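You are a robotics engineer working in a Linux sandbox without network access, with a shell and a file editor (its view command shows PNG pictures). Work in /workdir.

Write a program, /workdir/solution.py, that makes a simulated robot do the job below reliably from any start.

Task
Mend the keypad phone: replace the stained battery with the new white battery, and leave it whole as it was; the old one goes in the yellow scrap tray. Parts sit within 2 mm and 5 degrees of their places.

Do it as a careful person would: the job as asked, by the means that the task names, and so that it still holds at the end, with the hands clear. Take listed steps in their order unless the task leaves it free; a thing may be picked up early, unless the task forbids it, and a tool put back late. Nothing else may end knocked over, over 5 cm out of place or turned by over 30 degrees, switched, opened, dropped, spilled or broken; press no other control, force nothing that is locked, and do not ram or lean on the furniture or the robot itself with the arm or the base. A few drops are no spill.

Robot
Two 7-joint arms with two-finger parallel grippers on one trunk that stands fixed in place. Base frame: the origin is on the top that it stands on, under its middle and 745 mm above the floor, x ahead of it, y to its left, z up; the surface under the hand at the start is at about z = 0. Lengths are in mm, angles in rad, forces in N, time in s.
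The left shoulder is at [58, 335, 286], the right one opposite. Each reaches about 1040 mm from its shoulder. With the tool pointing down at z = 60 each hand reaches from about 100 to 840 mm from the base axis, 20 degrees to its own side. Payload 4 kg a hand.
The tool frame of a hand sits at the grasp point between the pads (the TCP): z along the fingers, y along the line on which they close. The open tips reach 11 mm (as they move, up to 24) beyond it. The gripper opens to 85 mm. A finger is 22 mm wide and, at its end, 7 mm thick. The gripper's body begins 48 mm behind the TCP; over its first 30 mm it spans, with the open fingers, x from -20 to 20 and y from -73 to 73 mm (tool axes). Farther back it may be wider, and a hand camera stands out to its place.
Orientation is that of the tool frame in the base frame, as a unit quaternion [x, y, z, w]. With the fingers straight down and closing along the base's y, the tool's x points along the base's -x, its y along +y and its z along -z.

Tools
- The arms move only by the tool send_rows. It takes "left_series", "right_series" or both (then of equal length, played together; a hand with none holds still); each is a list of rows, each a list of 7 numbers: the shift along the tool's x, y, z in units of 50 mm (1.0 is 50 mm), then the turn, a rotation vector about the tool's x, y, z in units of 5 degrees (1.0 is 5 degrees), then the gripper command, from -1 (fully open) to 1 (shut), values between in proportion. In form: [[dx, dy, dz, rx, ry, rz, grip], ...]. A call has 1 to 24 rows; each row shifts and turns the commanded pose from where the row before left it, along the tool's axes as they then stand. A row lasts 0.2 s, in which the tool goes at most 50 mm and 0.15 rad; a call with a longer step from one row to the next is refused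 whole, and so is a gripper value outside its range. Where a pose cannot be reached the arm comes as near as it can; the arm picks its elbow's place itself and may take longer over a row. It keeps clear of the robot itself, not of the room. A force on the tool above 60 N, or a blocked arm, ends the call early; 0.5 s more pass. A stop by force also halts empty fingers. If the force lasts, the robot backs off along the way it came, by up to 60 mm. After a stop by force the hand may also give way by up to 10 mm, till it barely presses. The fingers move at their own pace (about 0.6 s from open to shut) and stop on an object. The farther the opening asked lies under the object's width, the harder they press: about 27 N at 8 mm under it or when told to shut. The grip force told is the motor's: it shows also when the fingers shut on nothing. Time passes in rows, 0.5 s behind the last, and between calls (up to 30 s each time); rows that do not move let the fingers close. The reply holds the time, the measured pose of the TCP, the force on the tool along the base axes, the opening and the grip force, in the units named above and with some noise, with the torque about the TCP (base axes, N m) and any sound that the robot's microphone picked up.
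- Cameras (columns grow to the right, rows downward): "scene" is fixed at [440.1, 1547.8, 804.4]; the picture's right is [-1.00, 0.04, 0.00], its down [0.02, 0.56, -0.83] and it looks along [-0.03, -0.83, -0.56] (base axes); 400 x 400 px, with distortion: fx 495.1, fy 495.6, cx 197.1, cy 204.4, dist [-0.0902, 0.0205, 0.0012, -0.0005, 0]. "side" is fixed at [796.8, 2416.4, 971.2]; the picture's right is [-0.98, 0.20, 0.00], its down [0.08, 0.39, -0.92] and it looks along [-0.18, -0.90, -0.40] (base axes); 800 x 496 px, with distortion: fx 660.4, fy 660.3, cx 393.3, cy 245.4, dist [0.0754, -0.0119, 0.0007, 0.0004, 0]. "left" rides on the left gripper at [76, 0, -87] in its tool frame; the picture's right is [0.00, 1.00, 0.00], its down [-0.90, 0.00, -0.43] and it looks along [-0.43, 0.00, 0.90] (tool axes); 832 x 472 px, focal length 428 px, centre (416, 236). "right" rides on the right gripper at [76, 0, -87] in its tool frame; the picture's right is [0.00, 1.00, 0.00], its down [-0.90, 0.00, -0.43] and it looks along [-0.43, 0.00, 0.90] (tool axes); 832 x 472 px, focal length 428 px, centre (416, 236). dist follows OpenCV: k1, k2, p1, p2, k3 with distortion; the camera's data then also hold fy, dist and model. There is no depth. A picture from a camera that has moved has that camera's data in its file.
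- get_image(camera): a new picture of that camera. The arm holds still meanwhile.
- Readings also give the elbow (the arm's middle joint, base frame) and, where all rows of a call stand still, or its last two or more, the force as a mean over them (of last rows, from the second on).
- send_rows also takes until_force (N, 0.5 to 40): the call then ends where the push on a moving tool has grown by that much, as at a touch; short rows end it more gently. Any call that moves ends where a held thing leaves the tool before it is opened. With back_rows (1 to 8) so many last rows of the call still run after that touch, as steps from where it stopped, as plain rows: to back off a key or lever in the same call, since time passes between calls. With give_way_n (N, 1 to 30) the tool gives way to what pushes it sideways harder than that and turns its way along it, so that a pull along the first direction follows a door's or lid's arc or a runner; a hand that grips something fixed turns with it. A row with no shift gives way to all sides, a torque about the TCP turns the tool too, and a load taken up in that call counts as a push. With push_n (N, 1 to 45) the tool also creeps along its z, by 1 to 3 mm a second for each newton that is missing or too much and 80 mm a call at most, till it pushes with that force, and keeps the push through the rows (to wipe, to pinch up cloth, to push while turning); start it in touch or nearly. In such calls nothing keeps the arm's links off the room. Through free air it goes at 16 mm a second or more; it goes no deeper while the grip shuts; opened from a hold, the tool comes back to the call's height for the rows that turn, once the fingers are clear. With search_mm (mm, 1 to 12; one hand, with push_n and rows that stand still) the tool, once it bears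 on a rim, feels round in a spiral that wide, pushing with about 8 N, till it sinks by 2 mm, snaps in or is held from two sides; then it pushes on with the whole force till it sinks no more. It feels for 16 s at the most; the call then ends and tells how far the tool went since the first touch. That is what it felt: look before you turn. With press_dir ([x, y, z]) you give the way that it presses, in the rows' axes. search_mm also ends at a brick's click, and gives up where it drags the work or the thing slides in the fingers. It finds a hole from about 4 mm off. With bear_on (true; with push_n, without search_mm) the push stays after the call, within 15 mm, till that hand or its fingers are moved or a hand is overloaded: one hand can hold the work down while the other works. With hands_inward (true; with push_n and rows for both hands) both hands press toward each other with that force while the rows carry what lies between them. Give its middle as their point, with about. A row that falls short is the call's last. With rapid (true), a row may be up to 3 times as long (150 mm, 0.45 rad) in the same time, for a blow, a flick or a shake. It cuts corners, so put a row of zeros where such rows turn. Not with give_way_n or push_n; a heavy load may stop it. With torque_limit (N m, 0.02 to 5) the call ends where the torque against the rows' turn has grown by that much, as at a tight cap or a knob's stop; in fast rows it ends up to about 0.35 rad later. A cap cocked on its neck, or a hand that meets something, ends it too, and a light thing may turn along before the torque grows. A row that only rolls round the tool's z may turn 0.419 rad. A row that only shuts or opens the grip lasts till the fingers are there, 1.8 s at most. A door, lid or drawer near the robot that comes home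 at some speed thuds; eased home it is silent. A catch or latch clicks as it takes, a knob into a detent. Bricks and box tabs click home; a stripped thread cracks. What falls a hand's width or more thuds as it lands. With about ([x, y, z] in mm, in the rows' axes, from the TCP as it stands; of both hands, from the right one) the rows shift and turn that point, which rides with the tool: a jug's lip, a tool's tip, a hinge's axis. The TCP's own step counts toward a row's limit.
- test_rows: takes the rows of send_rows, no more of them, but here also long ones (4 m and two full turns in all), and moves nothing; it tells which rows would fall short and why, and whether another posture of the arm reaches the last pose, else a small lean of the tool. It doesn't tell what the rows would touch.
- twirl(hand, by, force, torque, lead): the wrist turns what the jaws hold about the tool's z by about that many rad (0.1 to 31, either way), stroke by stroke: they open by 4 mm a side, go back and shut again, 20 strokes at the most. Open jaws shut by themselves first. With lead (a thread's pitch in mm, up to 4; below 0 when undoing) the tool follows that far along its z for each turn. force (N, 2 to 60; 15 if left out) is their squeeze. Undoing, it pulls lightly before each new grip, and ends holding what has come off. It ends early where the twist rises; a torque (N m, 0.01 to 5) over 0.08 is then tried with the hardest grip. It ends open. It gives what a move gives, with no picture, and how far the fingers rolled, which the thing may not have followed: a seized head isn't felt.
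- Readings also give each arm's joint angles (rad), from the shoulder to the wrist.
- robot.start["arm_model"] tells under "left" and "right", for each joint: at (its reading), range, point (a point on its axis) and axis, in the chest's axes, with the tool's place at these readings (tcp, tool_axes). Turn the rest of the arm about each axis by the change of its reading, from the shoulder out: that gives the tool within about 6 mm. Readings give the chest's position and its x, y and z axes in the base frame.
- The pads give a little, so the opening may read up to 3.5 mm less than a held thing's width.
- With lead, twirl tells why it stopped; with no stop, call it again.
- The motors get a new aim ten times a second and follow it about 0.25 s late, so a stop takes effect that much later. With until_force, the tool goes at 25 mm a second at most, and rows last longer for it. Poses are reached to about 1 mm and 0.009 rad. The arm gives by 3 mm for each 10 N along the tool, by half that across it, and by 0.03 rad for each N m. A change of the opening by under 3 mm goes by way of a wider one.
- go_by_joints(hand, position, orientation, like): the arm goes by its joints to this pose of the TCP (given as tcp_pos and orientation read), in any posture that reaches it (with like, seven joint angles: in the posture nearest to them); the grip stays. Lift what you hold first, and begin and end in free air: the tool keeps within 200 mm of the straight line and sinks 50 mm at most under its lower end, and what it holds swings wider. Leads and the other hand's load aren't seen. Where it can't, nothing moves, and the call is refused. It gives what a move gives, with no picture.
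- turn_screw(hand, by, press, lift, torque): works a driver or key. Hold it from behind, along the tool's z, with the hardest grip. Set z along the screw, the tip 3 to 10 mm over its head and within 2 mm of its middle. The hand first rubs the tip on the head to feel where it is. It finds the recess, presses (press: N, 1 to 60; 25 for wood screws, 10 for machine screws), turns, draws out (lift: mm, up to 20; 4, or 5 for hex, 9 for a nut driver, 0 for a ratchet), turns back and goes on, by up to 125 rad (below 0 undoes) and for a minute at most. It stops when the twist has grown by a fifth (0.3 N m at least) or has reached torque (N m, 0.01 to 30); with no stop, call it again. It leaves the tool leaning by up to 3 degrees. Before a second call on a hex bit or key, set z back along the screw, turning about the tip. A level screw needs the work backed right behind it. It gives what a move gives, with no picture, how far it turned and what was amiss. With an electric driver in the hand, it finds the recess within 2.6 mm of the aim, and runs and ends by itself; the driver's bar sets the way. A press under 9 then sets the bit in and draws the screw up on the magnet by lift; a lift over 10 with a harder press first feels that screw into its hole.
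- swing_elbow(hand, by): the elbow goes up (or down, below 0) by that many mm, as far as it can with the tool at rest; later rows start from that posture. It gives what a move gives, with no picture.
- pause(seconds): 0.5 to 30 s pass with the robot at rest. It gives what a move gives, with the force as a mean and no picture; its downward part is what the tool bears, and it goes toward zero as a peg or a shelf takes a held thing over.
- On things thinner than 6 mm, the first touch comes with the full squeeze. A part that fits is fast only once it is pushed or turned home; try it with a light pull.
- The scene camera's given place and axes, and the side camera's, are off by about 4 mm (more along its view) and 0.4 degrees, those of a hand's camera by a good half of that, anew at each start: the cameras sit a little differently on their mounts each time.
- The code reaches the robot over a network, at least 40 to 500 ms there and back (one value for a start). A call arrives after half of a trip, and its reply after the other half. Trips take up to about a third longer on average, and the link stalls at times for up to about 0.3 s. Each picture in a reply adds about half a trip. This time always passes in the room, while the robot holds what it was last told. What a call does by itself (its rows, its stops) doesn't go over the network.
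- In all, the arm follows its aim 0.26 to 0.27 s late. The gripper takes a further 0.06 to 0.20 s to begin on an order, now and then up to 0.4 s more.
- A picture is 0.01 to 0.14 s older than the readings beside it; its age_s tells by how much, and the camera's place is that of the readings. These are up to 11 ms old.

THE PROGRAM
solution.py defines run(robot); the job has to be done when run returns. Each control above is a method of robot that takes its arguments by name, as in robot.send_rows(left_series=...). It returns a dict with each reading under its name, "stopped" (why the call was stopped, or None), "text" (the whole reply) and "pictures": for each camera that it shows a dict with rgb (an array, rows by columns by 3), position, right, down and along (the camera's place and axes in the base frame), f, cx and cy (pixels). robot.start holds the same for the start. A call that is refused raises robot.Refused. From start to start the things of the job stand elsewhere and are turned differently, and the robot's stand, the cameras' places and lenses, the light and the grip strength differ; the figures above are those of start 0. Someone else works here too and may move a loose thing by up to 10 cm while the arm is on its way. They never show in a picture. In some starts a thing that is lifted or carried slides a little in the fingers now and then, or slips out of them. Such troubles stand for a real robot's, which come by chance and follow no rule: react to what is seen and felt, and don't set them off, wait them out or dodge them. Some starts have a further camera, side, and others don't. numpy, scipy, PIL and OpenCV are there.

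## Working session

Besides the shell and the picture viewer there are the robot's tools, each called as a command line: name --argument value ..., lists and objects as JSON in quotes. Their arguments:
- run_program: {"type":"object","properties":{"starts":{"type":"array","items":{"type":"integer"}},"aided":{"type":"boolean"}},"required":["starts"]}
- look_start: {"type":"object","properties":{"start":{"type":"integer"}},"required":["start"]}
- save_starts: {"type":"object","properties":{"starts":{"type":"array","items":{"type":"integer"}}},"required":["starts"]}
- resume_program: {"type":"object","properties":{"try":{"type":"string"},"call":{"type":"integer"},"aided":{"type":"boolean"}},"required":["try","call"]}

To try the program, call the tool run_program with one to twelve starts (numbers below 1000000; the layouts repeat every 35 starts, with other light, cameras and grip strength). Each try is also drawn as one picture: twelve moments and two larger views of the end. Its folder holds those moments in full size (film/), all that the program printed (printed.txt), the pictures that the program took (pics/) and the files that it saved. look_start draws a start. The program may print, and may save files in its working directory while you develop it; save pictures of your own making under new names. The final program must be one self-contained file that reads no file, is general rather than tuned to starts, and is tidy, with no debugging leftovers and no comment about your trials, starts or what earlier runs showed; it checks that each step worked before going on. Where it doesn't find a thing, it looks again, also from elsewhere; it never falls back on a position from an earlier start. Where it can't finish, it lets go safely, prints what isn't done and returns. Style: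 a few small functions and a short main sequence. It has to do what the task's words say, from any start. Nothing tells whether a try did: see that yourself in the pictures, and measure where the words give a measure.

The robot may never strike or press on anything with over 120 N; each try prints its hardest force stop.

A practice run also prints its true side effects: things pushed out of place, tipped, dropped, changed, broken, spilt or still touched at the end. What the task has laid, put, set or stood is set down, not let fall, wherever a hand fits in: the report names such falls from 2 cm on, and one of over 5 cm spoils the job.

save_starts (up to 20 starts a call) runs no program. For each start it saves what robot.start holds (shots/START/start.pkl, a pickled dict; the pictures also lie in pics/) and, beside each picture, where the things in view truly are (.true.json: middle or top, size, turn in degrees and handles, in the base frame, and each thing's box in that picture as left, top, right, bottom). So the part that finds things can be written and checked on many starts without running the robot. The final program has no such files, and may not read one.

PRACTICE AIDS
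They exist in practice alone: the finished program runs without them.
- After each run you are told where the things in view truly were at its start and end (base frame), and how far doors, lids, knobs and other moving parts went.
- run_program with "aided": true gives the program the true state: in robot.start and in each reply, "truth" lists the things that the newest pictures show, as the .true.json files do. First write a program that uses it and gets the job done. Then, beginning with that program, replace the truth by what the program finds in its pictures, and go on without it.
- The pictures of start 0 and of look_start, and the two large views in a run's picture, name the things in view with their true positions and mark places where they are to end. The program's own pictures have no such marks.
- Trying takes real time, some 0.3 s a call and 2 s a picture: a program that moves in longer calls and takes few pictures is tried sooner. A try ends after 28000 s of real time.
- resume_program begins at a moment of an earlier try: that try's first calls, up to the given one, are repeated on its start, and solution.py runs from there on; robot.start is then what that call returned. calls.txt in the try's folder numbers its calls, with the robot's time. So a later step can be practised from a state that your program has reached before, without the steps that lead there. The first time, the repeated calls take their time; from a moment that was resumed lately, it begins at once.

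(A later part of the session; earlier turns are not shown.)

run_program --starts '[91,92,93,94,95,96,97,98,99,100,101,102]'

```text
start 91: the program ran to its end; ended at 902 s after 562 calls; force stops 0; side effects: none; picture: runs/036_start91/film.png
truly, at the start (base frame, mm): white battery middle [435.0, 680.0, 16.0], turned -174.0 degrees; keypad phone middle [463.0, 520.0, 30.0], turned -135.0 degrees; red battery cover middle [463.0, 520.0, 35.0], turned -135.0 degrees; yellow scrap tray top [325.0, 396.0, 4.0], turned -135.0 degrees; iron phone holder middle [463.0, 520.0, 15.0], turned -135.0 degrees; battery rest middle [435.0, 680.0, 7.0], turned -174.0 degrees; battery leaflet middle [642.0, 357.0, 133.0], turned -117.0 degrees; scrap tray middle [325.0, 396.0, 14.0], turned -135.0 degrees; small yellow plug middle [771.0, 769.0, 4.0], turned -135.0 degrees
truly, at the end (base frame, mm): white battery middle [435.0, 680.0, 16.0], turned -174.0 degrees; keypad phone middle [464.0, 519.0, 30.0], turned -134.0 degrees; red battery cover middle [398.0, 530.0, 12.0], turned -126.0 degrees; stained battery middle [457.0, 513.0, 34.0], turned -135.0 degrees; yellow scrap tray top [325.0, 396.0, 4.0], turned -135.0 degrees; iron phone holder middle [464.0, 519.0, 15.0], turned -134.0 degrees; battery rest middle [435.0, 680.0, 7.0], turned -174.0 degrees; scrap tray middle [325.0, 396.0, 14.0], turned -135.0 degrees; battery leaflet middle [642.0, 357.0, 133.0], turned -117.0 degrees
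done: find the phone and the parts
the cover slipped out of the fingers
looking for the cover again
looking for the cover again
looking for the cover again
looking for the cover again
looking for the cover again
looking for the cover again
looking for the cover again
looking for the cover again
looking for the cover again
looking for the cover again
looking for the cover again
looking for the cover again
stopped: could not put the cover in its place; not done: take the cover off, put the stained battery in the tray, fit the white battery, snap the cover on

start 92: the program ran to its end; ended at 273 s after 150 calls; force stops 0; side effects: none; picture: runs/036_start92/film.png
truly, at the start (base frame, mm): white battery middle [582.0, 685.0, 16.0], turned -168.0 degrees; keypad phone middle [463.0, 520.0, 30.0], turned -135.0 degrees; red battery cover middle [463.0, 520.0, 35.0], turned -135.0 degrees; yellow scrap tray top [325.0, 396.0, 4.0], turned -135.0 degrees; iron phone holder middle [463.0, 520.0, 15.0], turned -135.0 degrees; battery rest middle [582.0, 685.0, 7.0], turned -168.0 degrees; scrap tray middle [325.0, 396.0, 14.0], turned -135.0 degrees
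truly, at the end (base frame, mm): white battery middle [457.0, 514.0, 34.0], turned -135.0 degrees; keypad phone middle [463.0, 520.0, 30.0], turned -135.0 degrees; red battery cover middle [463.0, 520.0, 35.0], turned -135.0 degrees; stained battery middle [326.0, 397.0, 7.0], turned -135.0 degrees; yellow scrap tray top [325.0, 396.0, 4.0], turned -135.0 degrees; iron phone holder middle [463.0, 520.0, 15.0], turned -135.0 degrees; scrap tray middle [325.0, 396.0, 14.0], turned -135.0 degrees; battery rest middle [582.0, 685.0, 7.0], turned -168.0 degrees; battery leaflet middle [711.0, 308.0, 133.0], turned -130.0 degrees; small yellow plug middle [771.0, 769.0, 4.0], turned -135.0 degrees
done: find the phone and the parts
done: take the cover off
done: put the stained battery in the tray
done: fit the white battery
done: snap the cover on

start 93: the program ran to its end; ended at 271 s after 146 calls; force stops 0; side effects: none; picture: runs/036_start93/film.png
truly, at the start (base frame, mm): white battery middle [464.0, 659.0, 16.0], turned -145.0 degrees; keypad phone middle [463.0, 520.0, 30.0], turned -135.0 degrees; red battery cover middle [463.0, 520.0, 35.0], turned -135.0 degrees; yellow scrap tray top [325.0, 396.0, 4.0], turned -135.0 degrees; iron phone holder middle [463.0, 520.0, 15.0], turned -135.0 degrees; battery rest middle [464.0, 659.0, 7.0], turned -145.0 degrees; scrap tray middle [325.0, 396.0, 14.0], turned -135.0 degrees; battery leaflet middle [621.0, 270.0, 133.0], turned -136.0 degrees
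truly, at the end (base frame, mm): white battery middle [457.0, 513.0, 34.0], turned -135.0 degrees; keypad phone middle [463.0, 520.0, 30.0], turned -135.0 degrees; red battery cover middle [463.0, 520.0, 35.0], turned -135.0 degrees; stained battery middle [326.0, 395.0, 7.0], turned -135.0 degrees; yellow scrap tray top [325.0, 396.0, 4.0], turned -135.0 degrees; iron phone holder middle [463.0, 520.0, 15.0], turned -135.0 degrees; battery rest middle [464.0, 659.0, 7.0], turned -145.0 degrees; scrap tray middle [325.0, 396.0, 14.0], turned -135.0 degrees; battery leaflet middle [621.0, 270.0, 133.0], turned -136.0 degrees; small yellow plug middle [771.0, 769.0, 4.0], turned -135.0 degrees
done: find the phone and the parts
done: take the cover off
done: put the stained battery in the tray
done: fit the white battery
done: snap the cover on

start 94: the program ran to its end; ended at 214 s after 146 calls; force stops 0; side effects: none; picture: runs/036_start94/film.png
truly, at the start (base frame, mm): white battery middle [578.0, 630.0, 16.0], turned -125.0 degrees; keypad phone middle [463.0, 520.0, 30.0], turned -135.0 degrees; red battery cover middle [463.0, 520.0, 35.0], turned -135.0 degrees; yellow scrap tray top [325.0, 396.0, 4.0], turned -135.0 degrees; battery leaflet middle [574.0, 330.0, 133.0], turned -133.0 degrees; iron phone holder middle [463.0, 520.0, 15.0], turned -135.0 degrees; scrap tray middle [325.0, 396.0, 14.0], turned -135.0 degrees; battery rest middle [578.0, 630.0, 7.0], turned -125.0 degrees
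truly, at the end (base frame, mm): white battery middle [457.0, 513.0, 34.0], turned -135.0 degrees; keypad phone middle [463.0, 520.0, 30.0], turned -135.0 degrees; red battery cover middle [463.0, 520.0, 35.0], turned -135.0 degrees; stained battery middle [325.0, 396.0, 7.0], turned -135.0 degrees; yellow scrap tray top [325.0, 396.0, 4.0], turned -135.0 degrees; iron phone holder middle [463.0, 520.0, 15.0], turned -135.0 degrees; battery leaflet middle [574.0, 330.0, 133.0], turned -133.0 degrees; battery rest middle [578.0, 630.0, 7.0], turned -125.0 degrees; scrap tray middle [325.0, 396.0, 14.0], turned -135.0 degrees; small yellow plug middle [771.0, 769.0, 4.0], turned -135.0 degrees
done: find the phone and the parts
done: take the cover off
done: put the stained battery in the tray
done: fit the white battery
done: snap the cover on

start 95: the program ran to its end; ended at 286 s after 156 calls; force stops 0; side effects: none; picture: runs/036_start95/film.png
truly, at the start (base frame, mm): white battery middle [404.0, 636.0, 16.0], turned -161.0 degrees; keypad phone middle [463.0, 520.0, 30.0], turned -135.0 degrees; red battery cover middle [463.0, 520.0, 35.0], turned -135.0 degrees; yellow scrap tray top [325.0, 396.0, 4.0], turned -135.0 degrees; iron phone holder middle [463.0, 520.0, 15.0], turned -135.0 degrees; scrap tray middle [325.0, 396.0, 14.0], turned -135.0 degrees; battery leaflet middle [680.0, 312.0, 133.0], turned -151.0 degrees; battery rest middle [404.0, 636.0, 7.0], turned -161.0 degrees
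truly, at the end (base frame, mm): white battery middle [456.0, 513.0, 34.0], turned -135.0 degrees; keypad phone middle [463.0, 520.0, 30.0], turned -135.0 degrees; red battery cover middle [463.0, 520.0, 35.0], turned -135.0 degrees; stained battery middle [324.0, 396.0, 7.0], turned -135.0 degrees; yellow scrap tray top [325.0, 396.0, 4.0], turned -135.0 degrees; iron phone holder middle [463.0, 520.0, 15.0], turned -135.0 degrees; battery rest middle [404.0, 636.0, 7.0], turned -161.0 degrees; scrap tray middle [325.0, 396.0, 14.0], turned -135.0 degrees; battery leaflet middle [680.0, 312.0, 133.0], turned -151.0 degrees; small yellow plug middle [771.0, 769.0, 4.0], turned -135.0 degrees
done: find the phone and the parts
done: take the cover off
done: put the stained battery in the tray
done: fit the white battery
done: snap the cover on

start 96: the program ran to its end; ended at 226 s after 153 calls; force stops 0; side effects: none; picture: runs/036_start96/film.png
truly, at the start (base frame, mm): white battery middle [621.0, 677.0, 16.0], turned -140.0 degrees; keypad phone middle [463.0, 520.0, 30.0], turned -135.0 degrees; red battery cover middle [463.0, 520.0, 35.0], turned -135.0 degrees; yellow scrap tray top [325.0, 396.0, 4.0], turned -135.0 degrees; iron phone holder middle [463.0, 520.0, 15.0], turned -135.0 degrees; battery leaflet middle [657.0, 404.0, 133.0], turned -129.0 degrees; battery rest middle [621.0, 677.0, 7.0], turned -140.0 degrees; scrap tray middle [325.0, 396.0, 14.0], turned -135.0 degrees
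truly, at the end (base frame, mm): white battery middle [457.0, 513.0, 34.0], turned -135.0 degrees; keypad phone middle [463.0, 520.0, 30.0], turned -135.0 degrees; red battery cover middle [463.0, 520.0, 35.0], turned -135.0 degrees; stained battery middle [325.0, 396.0, 7.0], turned -135.0 degrees; yellow scrap tray top [325.0, 396.0, 4.0], turned -135.0 degrees; iron phone holder middle [463.0, 520.0, 15.0], turned -135.0 degrees; battery leaflet middle [657.0, 404.0, 133.0], turned -129.0 degrees; scrap tray middle [325.0, 396.0, 14.0], turned -135.0 degrees; battery rest middle [621.0, 677.0, 7.0], turned -140.0 degrees; small yellow plug middle [771.0, 769.0, 4.0], turned -135.0 degrees
done: find the phone and the parts
done: take the cover off
done: put the stained battery in the tray
done: fit the white battery
done: snap the cover on

start 97: the program ran to its end; ended at 365 s after 185 calls; force stops 0; side effects: none; picture: runs/036_start97/film.png
truly, at the start (base frame, mm): white battery middle [598.0, 628.0, 16.0], turned -148.0 degrees; keypad phone middle [463.0, 520.0, 30.0], turned -135.0 degrees; red battery cover middle [463.0, 520.0, 35.0], turned -135.0 degrees; yellow scrap tray top [325.0, 396.0, 4.0], turned -135.0 degrees; iron phone holder middle [463.0, 520.0, 15.0], turned -135.0 degrees; battery leaflet middle [693.0, 444.0, 133.0], turned -143.0 degrees; scrap tray middle [325.0, 396.0, 14.0], turned -135.0 degrees; battery rest middle [598.0, 628.0, 7.0], turned -148.0 degrees
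truly, at the end (base frame, mm): white battery middle [463.0, 509.0, 34.0], turned -135.0 degrees; keypad phone middle [469.0, 516.0, 30.0], turned -135.0 degrees; red battery cover middle [527.0, 510.0, 17.0], turned -134.0 degrees; stained battery middle [326.0, 396.0, 7.0], turned -135.0 degrees; yellow scrap tray top [325.0, 396.0, 4.0], turned -135.0 degrees; battery leaflet middle [693.0, 444.0, 133.0], turned -143.0 degrees; iron phone holder middle [469.0, 516.0, 15.0], turned -135.0 degrees; battery rest middle [598.0, 628.0, 7.0], turned -148.0 degrees; purple phone middle [880.0, 668.0, 40.0], turned -135.0 degrees; scrap tray middle [325.0, 396.0, 14.0], turned -135.0 degrees; small yellow plug middle [771.0, 769.0, 4.0], turned -135.0 degrees
done: find the phone and the parts
done: take the cover off
done: put the stained battery in the tray
done: fit the white battery
the cover slipped out of the fingers
looking for the cover again
stopped: could not find the holder; not done: snap the cover on

start 98: the program ran to its end; ended at 240 s after 167 calls; force stops 0; side effects: none; picture: runs/036_start98/film.png
truly, at the start (base frame, mm): white battery middle [444.0, 664.0, 16.0], turned -137.0 degrees; keypad phone middle [463.0, 520.0, 30.0], turned -135.0 degrees; red battery cover middle [463.0, 520.0, 35.0], turned -135.0 degrees; yellow scrap tray top [325.0, 396.0, 4.0], turned -135.0 degrees; iron phone holder middle [463.0, 520.0, 15.0], turned -135.0 degrees; battery rest middle [444.0, 664.0, 7.0], turned -137.0 degrees; scrap tray middle [325.0, 396.0, 14.0], turned -135.0 degrees; battery leaflet middle [650.0, 366.0, 133.0], turned -121.0 degrees
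truly, at the end (base frame, mm): white battery middle [457.0, 513.0, 34.0], turned -135.0 degrees; keypad phone middle [463.0, 520.0, 30.0], turned -135.0 degrees; red battery cover middle [463.0, 520.0, 35.0], turned -135.0 degrees; stained battery middle [326.0, 396.0, 7.0], turned -135.0 degrees; yellow scrap tray top [325.0, 396.0, 4.0], turned -135.0 degrees; iron phone holder middle [463.0, 520.0, 15.0], turned -135.0 degrees; battery rest middle [444.0, 664.0, 7.0], turned -137.0 degrees; battery leaflet middle [650.0, 366.0, 133.0], turned -121.0 degrees; scrap tray middle [325.0, 396.0, 14.0], turned -135.0 degrees; small yellow plug middle [771.0, 769.0, 4.0], turned -135.0 degrees
done: find the phone and the parts
done: take the cover off
done: put the stained battery in the tray
done: fit the white battery
looking for the cover again
done: snap the cover on

start 99: the program ran to its end; ended at 235 s after 146 calls; force stops 0; side effects: none; picture: runs/036_start99/film.png
truly, at the start (base frame, mm): white battery middle [569.0, 706.0, 16.0], turned -121.0 degrees; keypad phone middle [463.0, 520.0, 30.0], turned -135.0 degrees; red battery cover middle [463.0, 520.0, 35.0], turned -135.0 degrees; yellow scrap tray top [325.0, 396.0, 4.0], turned -135.0 degrees; iron phone holder middle [463.0, 520.0, 15.0], turned -135.0 degrees; battery rest middle [569.0, 706.0, 7.0], turned -121.0 degrees; scrap tray middle [325.0, 396.0, 14.0], turned -135.0 degrees; battery leaflet middle [636.0, 297.0, 133.0], turned -148.0 degrees
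truly, at the end (base frame, mm): white battery middle [457.0, 513.0, 34.0], turned -135.0 degrees; keypad phone middle [463.0, 520.0, 30.0], turned -135.0 degrees; red battery cover middle [463.0, 520.0, 35.0], turned -135.0 degrees; stained battery middle [326.0, 397.0, 7.0], turned -135.0 degrees; yellow scrap tray top [325.0, 396.0, 4.0], turned -135.0 degrees; iron phone holder middle [463.0, 520.0, 15.0], turned -135.0 degrees; scrap tray middle [325.0, 396.0, 14.0], turned -135.0 degrees; battery rest middle [569.0, 706.0, 7.0], turned -121.0 degrees; battery leaflet middle [636.0, 297.0, 133.0], turned -148.0 degrees; small yellow plug middle [771.0, 769.0, 4.0], turned -135.0 degrees
done: find the phone and the parts
done: take the cover off
done: put the stained battery in the tray
done: fit the white battery
done: snap the cover on

start 100: the program ran to its end; ended at 256 s after 152 calls; force stops 0; side effects: none; picture: runs/036_start100/film.png
truly, at the start (base frame, mm): white battery middle [670.0, 609.0, 16.0], turned -139.0 degrees; keypad phone middle [463.0, 520.0, 30.0], turned -135.0 degrees; red battery cover middle [463.0, 520.0, 35.0], turned -135.0 degrees; yellow scrap tray top [325.0, 396.0, 4.0], turned -135.0 degrees; iron phone holder middle [463.0, 520.0, 15.0], turned -135.0 degrees; scrap tray middle [325.0, 396.0, 14.0], turned -135.0 degrees; battery leaflet middle [613.0, 298.0, 133.0], turned -132.0 degrees; battery rest middle [670.0, 609.0, 7.0], turned -139.0 degrees
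truly, at the end (base frame, mm): white battery middle [457.0, 513.0, 34.0], turned -135.0 degrees; keypad phone middle [463.0, 520.0, 30.0], turned -135.0 degrees; red battery cover middle [463.0, 520.0, 35.0], turned -135.0 degrees; stained battery middle [324.0, 395.0, 7.0], turned -135.0 degrees; yellow scrap tray top [325.0, 396.0, 4.0], turned -135.0 degrees; iron phone holder middle [463.0, 520.0, 15.0], turned -135.0 degrees; scrap tray middle [325.0, 396.0, 14.0], turned -135.0 degrees; battery leaflet middle [613.0, 298.0, 133.0], turned -132.0 degrees; battery rest middle [670.0, 609.0, 7.0], turned -139.0 degrees; small yellow plug middle [771.0, 769.0, 4.0], turned -135.0 degrees
done: find the phone and the parts
done: take the cover off
done: put the stained battery in the tray
done: fit the white battery
done: snap the cover on

start 101: the program ran to its end; ended at 211 s after 146 calls; force stops 0; side effects: none; picture: runs/036_start101/film.png
truly, at the start (base frame, mm): white battery middle [560.0, 652.0, 16.0], turned -130.0 degrees; keypad phone middle [463.0, 520.0, 30.0], turned -135.0 degrees; red battery cover middle [463.0, 520.0, 35.0], turned -135.0 degrees; yellow scrap tray top [325.0, 396.0, 4.0], turned -135.0 degrees; iron phone holder middle [463.0, 520.0, 15.0], turned -135.0 degrees; battery rest middle [560.0, 652.0, 7.0], turned -130.0 degrees; battery leaflet middle [669.0, 415.0, 133.0], turned -122.0 degrees; scrap tray middle [325.0, 396.0, 14.0], turned -135.0 degrees; small yellow plug middle [771.0, 769.0, 4.0], turned -135.0 degrees
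truly, at the end (base frame, mm): white battery middle [457.0, 514.0, 34.0], turned -135.0 degrees; keypad phone middle [463.0, 520.0, 30.0], turned -135.0 degrees; red battery cover middle [463.0, 520.0, 35.0], turned -135.0 degrees; stained battery middle [325.0, 397.0, 7.0], turned -135.0 degrees; yellow scrap tray top [325.0, 396.0, 4.0], turned -135.0 degrees; iron phone holder middle [463.0, 520.0, 15.0], turned -135.0 degrees; battery rest middle [560.0, 652.0, 7.0], turned -130.0 degrees; battery leaflet middle [669.0, 415.0, 133.0], turned -122.0 degrees; scrap tray middle [325.0, 396.0, 14.0], turned -135.0 degrees; small yellow plug middle [771.0, 769.0, 4.0], turned -135.0 degrees
done: find the phone and the parts
done: take the cover off
done: put the stained battery in the tray
done: fit the white battery
done: snap the cover on

start 102: the program ran to its end; ended at 260 s after 147 calls; force stops 0; side effects: none; picture: runs/036_start102/film.png
truly, at the start (base frame, mm): white battery middle [580.0, 681.0, 16.0], turned -170.0 degrees; keypad phone middle [463.0, 520.0, 30.0], turned -135.0 degrees; red battery cover middle [463.0, 520.0, 35.0], turned -135.0 degrees; yellow scrap tray top [325.0, 396.0, 4.0], turned -135.0 degrees; iron phone holder middle [463.0, 520.0, 15.0], turned -135.0 degrees; scrap tray middle [325.0, 396.0, 14.0], turned -135.0 degrees; battery rest middle [580.0, 681.0, 7.0], turned -170.0 degrees; battery leaflet middle [647.0, 256.0, 133.0], turned -146.0 degrees
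truly, at the end (base frame, mm): white battery middle [457.0, 514.0, 34.0], turned -135.0 degrees; keypad phone middle [463.0, 520.0, 30.0], turned -135.0 degrees; red battery cover middle [463.0, 520.0, 35.0], turned -135.0 degrees; stained battery middle [323.0, 395.0, 7.0], turned -135.0 degrees; yellow scrap tray top [325.0, 396.0, 4.0], turned -135.0 degrees; iron phone holder middle [463.0, 520.0, 15.0], turned -135.0 degrees; scrap tray middle [325.0, 396.0, 14.0], turned -135.0 degrees; battery rest middle [580.0, 681.0, 7.0], turned -170.0 degrees; battery leaflet middle [647.0, 256.0, 133.0], turned -146.0 degrees; small yellow plug middle [771.0, 769.0, 4.0], turned -135.0 degrees
done: find the phone and the parts
done: take the cover off
done: put the stained battery in the tray
done: fit the white battery
done: snap the cover on
```

```bash
cd /workdir && ls && ls runs/036_start91 runs/036_start97 && cat runs/036_start91/printed.txt && cat runs/036_start97/printed.txt && diff solution.py final_solution.py && echo same
```

```text
a.txt
b.txt
backup
build.sh
dev.py
e1.py
e2.py
e3.py
e4.py
e5.py
e6.py
final_solution.py
lay.py
lg.sh
lib.py
m_scene0.png
m_scene1.png
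m_scene2.png
mkresume.py
mont.py
pics
runs
scan.py
shots
solution.py
src
start0
t_again.py
t_age.py
t_back.py
t_bat.py
t_bat2.py
t_bat3.py
t_cov.py
t_dims.py
t_face.py
t_faces.py
t_hand.py
t_holder.py
t_holder2.py
t_like.py
t_mount.py
t_one.py
t_plain.py
t_rec.py
t_search.py
t_tex.py
t_tray.py
t_way.py
v1.png
v2.png
v3.png
runs/036_start91:
calls.txt
film
film.png
pics
printed.txt
solution.py

runs/036_start97:
calls.txt
film
film.png
pics
printed.txt
solution.py
done: find the phone and the parts
the cover slipped out of the fingers
looking for the cover again
looking for the cover again
looking for the cover again
looking for the cover again
looking for the cover again
looking for the cover again
looking for the cover again
looking for the cover again
looking for the cover again
looking for the cover again
looking for the cover again
looking for the cover again
stopped: could not put the cover in its place; not done: take the cover off, put the stained battery in the tray, fit the white battery, snap the cover on
done: find the phone and the parts
done: take the cover off
done: put the stained battery in the tray
done: fit the white battery
the cover slipped out of the fingers
looking for the cover again
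stopped: could not find the holder; not done: snap the cover on
same
```

```bash
cd /workdir && cat src/a_vision.py
```

```text
"""Change the keypad phone's battery: cover off, old battery into the tray, new battery in, cover on.

Lengths are in mm, angles in rad, poses are 4 x 4 matrices in the base frame. A thing's pose has its
origin in the middle of its top face, z up and x toward its marked end (the lens, the contacts).
"""
from collections import namedtuple

import cv2
import numpy as np
from scipy.optimize import least_squares
from scipy.spatial.transform import Rotation

BLACK, GREY, WHITE = (30, 30, 30), (110, 110, 110), (200, 200, 200)
GOLD, BROWN, GREEN = (180, 145, 60), (60, 42, 28), (105, 135, 115)

# Marks on a thing's face: middle (x, y), half sizes, shape and colour.
OVAL, BOX = 2, 20
LENS = [(40, 0, 4.9, 4.9, OVAL, WHITE), (40, 0, 3.3, 3.3, OVAL, BLACK)]
CONTACTS = [(22, 0, 4, 17, BOX, BLACK)] + [(24.5, y, 1.5, 1.3, BOX, GOLD) for y in (-13, -9, -5)]
STAINS = [(-12.8, 4.8, 10.5, 9.3, OVAL, BROWN), (-2.3, 8.3, 6, 5.3, OVAL, BROWN), (-12.7, 3, 3.7, 3, OVAL, GREEN)]

# tints: mixes of red, green and blue in which the thing is brighter than what it may lie on
# band: the length of the black band at a battery's contacts
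Thing = namedtuple("Thing", "name length width height corner colour tints marks band", defaults=((), 0))
COVER = Thing("cover", 106, 46, 7, 8, (160, 45, 40), [(1, -1, 0)], LENS)
HOLDER = Thing("holder", 170, 90, 13, 8, BLACK, [(-.33, -.33, -.33)])
TRAY = Thing("tray", 110, 130, 28, 10, (170, 135, 25), [(0, 1, -1)])
NEW = Thing("white battery", 52, 34, 6, 1, WHITE, [(.4, .3, .3)], CONTACTS, 8)
OLD = Thing("stained battery", 52, 34, 6, 1, (115, 100, 68), [(0, 1, 0), (0, 1, -1), (0, -1, 1)], CONTACTS + STAINS, 8)

# Which of a pose's x, y, z, roll, pitch and yaw a fit may change.
FLAT, LEVEL, HELD, LOOSE = [0, 1, 5], [0, 1, 2, 5], [0, 1, 2, 4, 5], [0, 1, 2, 3, 4, 5]
# How far from the guess a fit looks for edges, round by round.
NEAR, FAR = (4, 2, 1), (8, 4, 2, 1)
GRAIN = .4              # the size of a cell in a picture of a thing's print
CELL, BENCH = 2, 300    # the size of a cell in the map of the table, and the map's reach from the holder


def back_of(thing):
    """The plain face that shows when the thing lies upside down."""
    return thing._replace(marks=(), band=0)


# ---------------------------------------------------------------- geometry

def motion(x=0., y=0., z=0., roll=0., pitch=0., yaw=0.):
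    pose = np.eye(4)
    pose[:3, :3] = Rotation.from_rotvec([roll, pitch, yaw]).as_matrix()
    pose[:3, 3] = x, y, z
    return pose


def between(a, b):
    """Shift and rotation vector that lead from pose a to pose b, in a's axes."""
    step = np.linalg.inv(a) @ b
    return np.r_[step[:3, 3], Rotation.from_matrix(step[:3, :3]).as_rotvec()]


def carry(pose, points):
    return points @ pose[:3, :3].T + pose[:3, 3]


def yaw_of(pose):
    return np.arctan2(pose[1, 0], pose[0, 0])


def tilt_of(pose):
    return np.arccos(np.clip(pose[2, 2], -1, 1))


def levelled(pose):
    return motion(*pose[:3, 3], yaw=yaw_of(pose))


def raised(pose, by):
    return motion(z=by) @ pose


def upturned(thing, pose):
    """The pose of the thing's other face."""
    return pose @ motion(z=-thing.height, roll=np.pi)


def tip_reach(gap):
    """How far the fingertips stand beyond the TCP; they swing outward as they shut."""
    return np.interp(gap, [0, 34, 46, 60, 85], [24.2, 23.1, 21.6, 19., 10.8])


def tool_pose(reply, hand):
    turn = Rotation.from_quat(reply[hand + "_orientation"]).as_rotvec()
    return motion(*reply[hand + "_tcp_pos"], *turn)


# ---------------------------------------------------------------- seeing

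class View:
    """One picture, white-balanced and free of distortion, with the place of its camera."""

    def __init__(self, reply, camera, mount=np.eye(4)):
        picture = reply["pictures"][camera]
        self.lens = np.array([[picture["f"], 0, picture["cx"]],
                              [0, picture.get("fy", picture["f"]), picture["cy"]], [0, 0, 1.]])
        rgb = np.array(picture["rgb"], np.float32)
        if "dist" in picture:
            rgb = cv2.undistort(rgb, self.lens, np.array(picture["dist"], float))
        some = rgb[::4, ::4].reshape(-1, 3) + 1
        grey = some[(some.min(1) > .55 * some.max(1)) & (some.mean(1) > np.median(some))]
        self.rgb = cv2.GaussianBlur(rgb, (0, 0), .7) * (128 / np.median(grey, 0))
        self.camera = np.eye(4)
        self.camera[:3] = np.transpose([picture[key] for key in ("right", "down", "along", "position")])
        self.camera = self.camera @ mount
        if camera in ("left", "right"):
            self.tool, self.gap = tool_pose(reply, camera), reply[camera + "_finger_gap"]

    def project(self, points, mount=np.eye(4)):
        rays = carry(np.linalg.inv(self.camera @ mount), points) @ self.lens.T
        return rays[:, :2] / rays[:, 2:]

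    def colours(self, pixels):
        return cv2.remap(self.rgb, np.float32(pixels), None, cv2.INTER_CUBIC, borderMode=cv2.BORDER_REPLICATE)

    def shows(self, points):
        """Which points lie in a hand camera's picture and not behind the fingers."""
        eye, ends = np.split(carry(np.linalg.inv(self.tool), np.vstack([self.camera[:3, 3], points])), [1])
        x, y, z = (eye + np.linspace(.1, 1, 60)[:, None, None] * (ends - eye)).T
        hidden = ((abs(x) < 13) & (abs(y) > self.gap / 2 - 2) & (z < tip_reach(self.gap) + 1)).any(1)
        pixels = self.project(points)
        return ~hidden & (pixels > 3).all(1) & (pixels < np.array(self.rgb.shape[1::-1]) - 4).all(1)

    def plan(self, image, frame, radius, step):
        """The image seen from above, as it falls on the frame's xy plane; columns are x, rows y."""
        grid = np.array([[step, 0, -radius], [0, step, -radius], [0, 0, 0], [0, 0, 1.]])
        warp = self.lens @ (np.linalg.inv(self.camera) @ frame @ grid)[:3]
        cells = np.arange(int(2 * radius / step) + 1)
        plan = cv2.warpPerspective(image, warp, (len(cells),) * 2, flags=cv2.WARP_INVERSE_MAP | cv2.INTER_LINEAR)
        plan[np.add.outer(warp[2, 1] * cells, warp[2, 0] * cells) + warp[2, 2] < 1] = 0
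        return plan


def outline(thing):
    """Points round the thing's tinted face, their outward normals and the depth of the wall below each."""
    back, front = -thing.length / 2, thing.length / 2 - thing.band
    radius, side = thing.corner, thing.width / 2 - thing.corner
    centres = np.array([[front - radius, side], [back + radius, side], [back + radius, -side], [front - radius, -side]])
    marks = []
    for i in range(4):
        marks += [(*centres[i], (i + t) * np.pi / 2) for t in np.linspace(0, 1, radius // 2 + 2)[1:-1]]
        start, end = centres[i], centres[(i + 1) % 4]
        count = int(np.linalg.norm(end - start) * 5 / thing.width ** .8)
        marks += [(*point, (i + 1) * np.pi / 2) for point in np.linspace(start, end, count + 2)[1:-1]]
    x, y, angle = np.transpose(marks)
    normals = np.c_[np.cos(angle), np.sin(angle), 0 * angle]
    points = np.c_[x, y, 0 * x] + radius * normals
    walls = np.where((normals[:, 0] > .9) & (thing.band > 0), 0., thing.height)
    if thing.marks is LENS:
        x, y, radius = LENS[0][:3]
        angle = np.linspace(0, 2 * np.pi, 20, endpoint=False)
        ring = np.c_[np.cos(angle), np.sin(angle), 0 * angle]
        points = np.vstack([points, ring * radius + [x, y, 0]])
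        normals, walls = np.vstack([normals, -ring]), np.r_[walls, 0 * angle]
    return points, normals, walls


def edges(view, thing, pose, reach):
    """Find the tint's steepest fall within reach (mm) of each visible outline point.

    Returns the points, the pixels found for them, the directions searched and each find's
    tolerance in pixels, which is wide where a wall shows and infinite where there is no edge.
    """
    points, normals, walls = outline(thing)
    eye = carry(np.linalg.inv(pose), view.camera[None, :3, 3])
    tops = view.project(carry(pose, points))
    points[:, 2] -= walls * (((eye - points) * normals).sum(1) > 0)
    pixels = view.project(carry(pose, points))
    along = view.project(carry(pose, points + np.cross([0, 0, 1], normals))) - pixels
    scale = np.linalg.norm(along, axis=1, keepdims=True)
    across = along[:, ::-1] * [-1, 1] / scale
    span = max(3, reach * np.median(scale))
    offsets = np.arange(-span, span + .1, .25)
    samples = pixels[:, None] + offsets[:, None] * across[:, None]
    slope = cv2.GaussianBlur(4 * np.gradient(view.colours(samples), axis=1), (9, 1), 2)
    fall = (-slope @ np.transpose(thing.tints)).max(2)
    peak = np.argmax(fall * (1 - .5 * (offsets / span) ** 2), 1)
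    crest = np.clip(fall - .6 * fall[np.arange(len(peak)), peak, None], 1e-9, None)
    crest = crest * (abs(offsets - offsets[peak, None]) < 2)
    found = pixels + (crest @ offsets / crest.sum(1))[:, None] * across
    tolerance = np.where(fall.max(1) > 2.5, 1 + abs(((tops - pixels) * across).sum(1)), np.inf)
    seen = view.shows(carry(pose, points))
    return points[seen], found[seen], across[seen], tolerance[seen]


def misses(view, pose, marks, mount=np.eye(4)):
    points, found, across, tolerance = marks
    return ((view.project(carry(pose, points), mount) - found) * across).sum(1) / tolerance


def fit(views, thing, pose, free, reaches=FAR):
    """Lay the thing's outline on its edges; returns the pose and the share of the outline that matches."""
    for reach in reaches:
        marks = [edges(view, thing, pose, reach) for view in views]
        if min(len(mark[0]) for mark in marks) < 20:
            return pose, 0.

        def moved(change):
            return pose @ motion(*(change @ np.eye(6)[free] * [1, 1, 1, .02, .02, .02]))

        def residuals(change):
            return np.concatenate([misses(v, moved(change), m) for v, m in zip(views, marks)] + [.1 * change])

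        pose = moved(least_squares(residuals, np.zeros(len(free)), loss="cauchy", f_scale=reach / 2, ftol=1e-4).x)
    return pose, min(np.mean((abs(misses(v, pose, m)) < 1) & np.isfinite(m[3])) for v, m in zip(views, marks))


def painted(thing, step, margin):
    """A grid (x, y) over the thing's face and a margin round it, and the colours that belong there."""
    counts = (round((size / 2 + margin) / step) for size in (thing.length, thing.width))
    x, y = np.meshgrid(*(step * np.arange(-count, count + 1) for count in counts))
    face = np.where(((abs(x) < thing.length / 2) & (abs(y) < thing.width / 2))[..., None], thing.colour, GREY)
    for mark_x, mark_y, half_x, half_y, shape, colour in thing.marks:
        face[((x - mark_x) / half_x) ** shape + ((y - mark_y) / half_y) ** shape < 1] = colour
    return x, y, np.float32(face)


def likeness(views, thing, pose, marks_only=False):
    """How well what the views show at this pose correlates with the thing's face."""
    x, y, face = painted(thing, 1, -1)
    used = (face != thing.colour).any(2) | (not marks_only)
    points = carry(pose, np.dstack([x, y, 0 * x])[used])
    seen = np.mean([view.colours(view.project(points)[None]) for view in views], 0)
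    return np.corrcoef(face[used].ravel(), seen.ravel())[0, 1]


def right_way_round(views, thing, pose):
    """The pose, or the one turned half round on the same face, whichever has the marks where they show."""
    ways = [pose, pose @ motion(-thing.band, yaw=np.pi)]
    return max(ways, key=lambda way: likeness(views, thing, way, True)) if thing.marks else pose


def fine_print(view, thing, pose, margin=0):
    """The fine detail that the view shows on the thing's face and a margin round it, free of shadows."""
    x, y, _ = painted(thing, GRAIN, margin - 1)
    pixels = view.project(carry(pose, np.dstack([x, y, 0 * x]).reshape(-1, 3))).reshape(*x.shape, 2)
    shade = np.log(view.colours(pixels).clip(0).mean(2) + 20)
    return shade - cv2.GaussianBlur(shade, (0, 0), 3)


def follow(view, thing, guess, known):
    """The pose near the guess at which the view shows the held thing's known print, or None."""
    def peak(pose, margin):
        scores = cv2.matchTemplate(fine_print(view, thing, pose, margin), known, cv2.TM_CCOEFF_NORMED)
        _, score, _, cell = cv2.minMaxLoc(scores)
        return score, pose @ motion(*np.multiply(cell, GRAIN) - margin)

    starts = [guess @ motion(z=z, pitch=pitch) for z in (-3, 0) for pitch in np.linspace(-.4, .4, 9)]
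    _, pose = max((peak(start, 12) for start in starts), key=lambda find: find[0])
    probes = np.eye(6)[HELD] * [.2, .2, .2, .005, .005, .005]
    for _ in range(12):
        slopes = [fine_print(view, thing, pose @ motion(*probe)) - fine_print(view, thing, pose @ motion(*-probe))
                  for probe in probes]
        parts = np.reshape(slopes + [fine_print(view, thing, pose)], (len(probes) + 1, -1))
        *step, gain = np.linalg.lstsq(parts.T, known.ravel(), rcond=None)[0]
        pose = pose @ motion(*2 * np.array(step) @ probes / max(gain, .3))
    return pose if peak(pose, 0)[0] > .75 else None


def search(views, thing, middle, radius, slack):
    """Level poses within radius of middle where two of the views look like the thing: the best, and the best elsewhere.

    Of the dull holder with its shiny clamps only the rim counts. The stained battery may be lighter
    or darker than its ground, so only its print counts, or its back's outline either way.
    """
    def telling(plan):
        return 30 * np.tanh((plan - cv2.GaussianBlur(plan, (0, 0), 1.5)) / 3) if thing is HOLDER else plan

    step, tint = max(thing.width / 20, radius / 250), np.float32(thing.tints[0 if thing.marks else -1])
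    template = telling(painted(thing, step, -1 if thing is OLD else 3 * step)[2] @ tint)
    template = (template - template.mean()) / template.std() / template.size
    images, finds = [view.rgb @ tint - np.median(view.rgb @ tint) for view in views], []
    for yaw in np.radians(np.arange(0, 360 if thing.band else 180, 6)):
        frame, scores = motion(*middle, yaw=yaw), []
        for view, image in zip(views, images):
            plan = telling(view.plan(image, frame, radius, step))
            mean, square = (cv2.blur(plan ** n, template.shape[::-1], borderType=cv2.BORDER_CONSTANT) for n in (1, 2))
            spread = np.sqrt(abs(square - mean ** 2) + 100)
            score = cv2.filter2D(plan, -1, template, borderType=cv2.BORDER_CONSTANT) / spread
            score = abs(score) if thing == back_of(OLD) else score
            scores.append(.2 * score + .8 * cv2.dilate(score, np.ones((2 * round(slack / step) + 1,) * 2)))
        score = np.sort(scores, 0)[-2:].sum(0)
        for _ in range(2):
            _, peak, _, cell = cv2.minMaxLoc(score)
            finds.append((peak, frame @ motion(*np.multiply(cell, step) - radius)))
            cv2.circle(score, cell, round(thing.width / step), -2, cv2.FILLED)
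    poses = [pose for _, pose in sorted(finds, key=lambda find: -find[0])]
    return poses[0], next(pose for pose in poses if np.linalg.norm((pose - poses[0])[:2, 3]) > .9 * thing.width)
```

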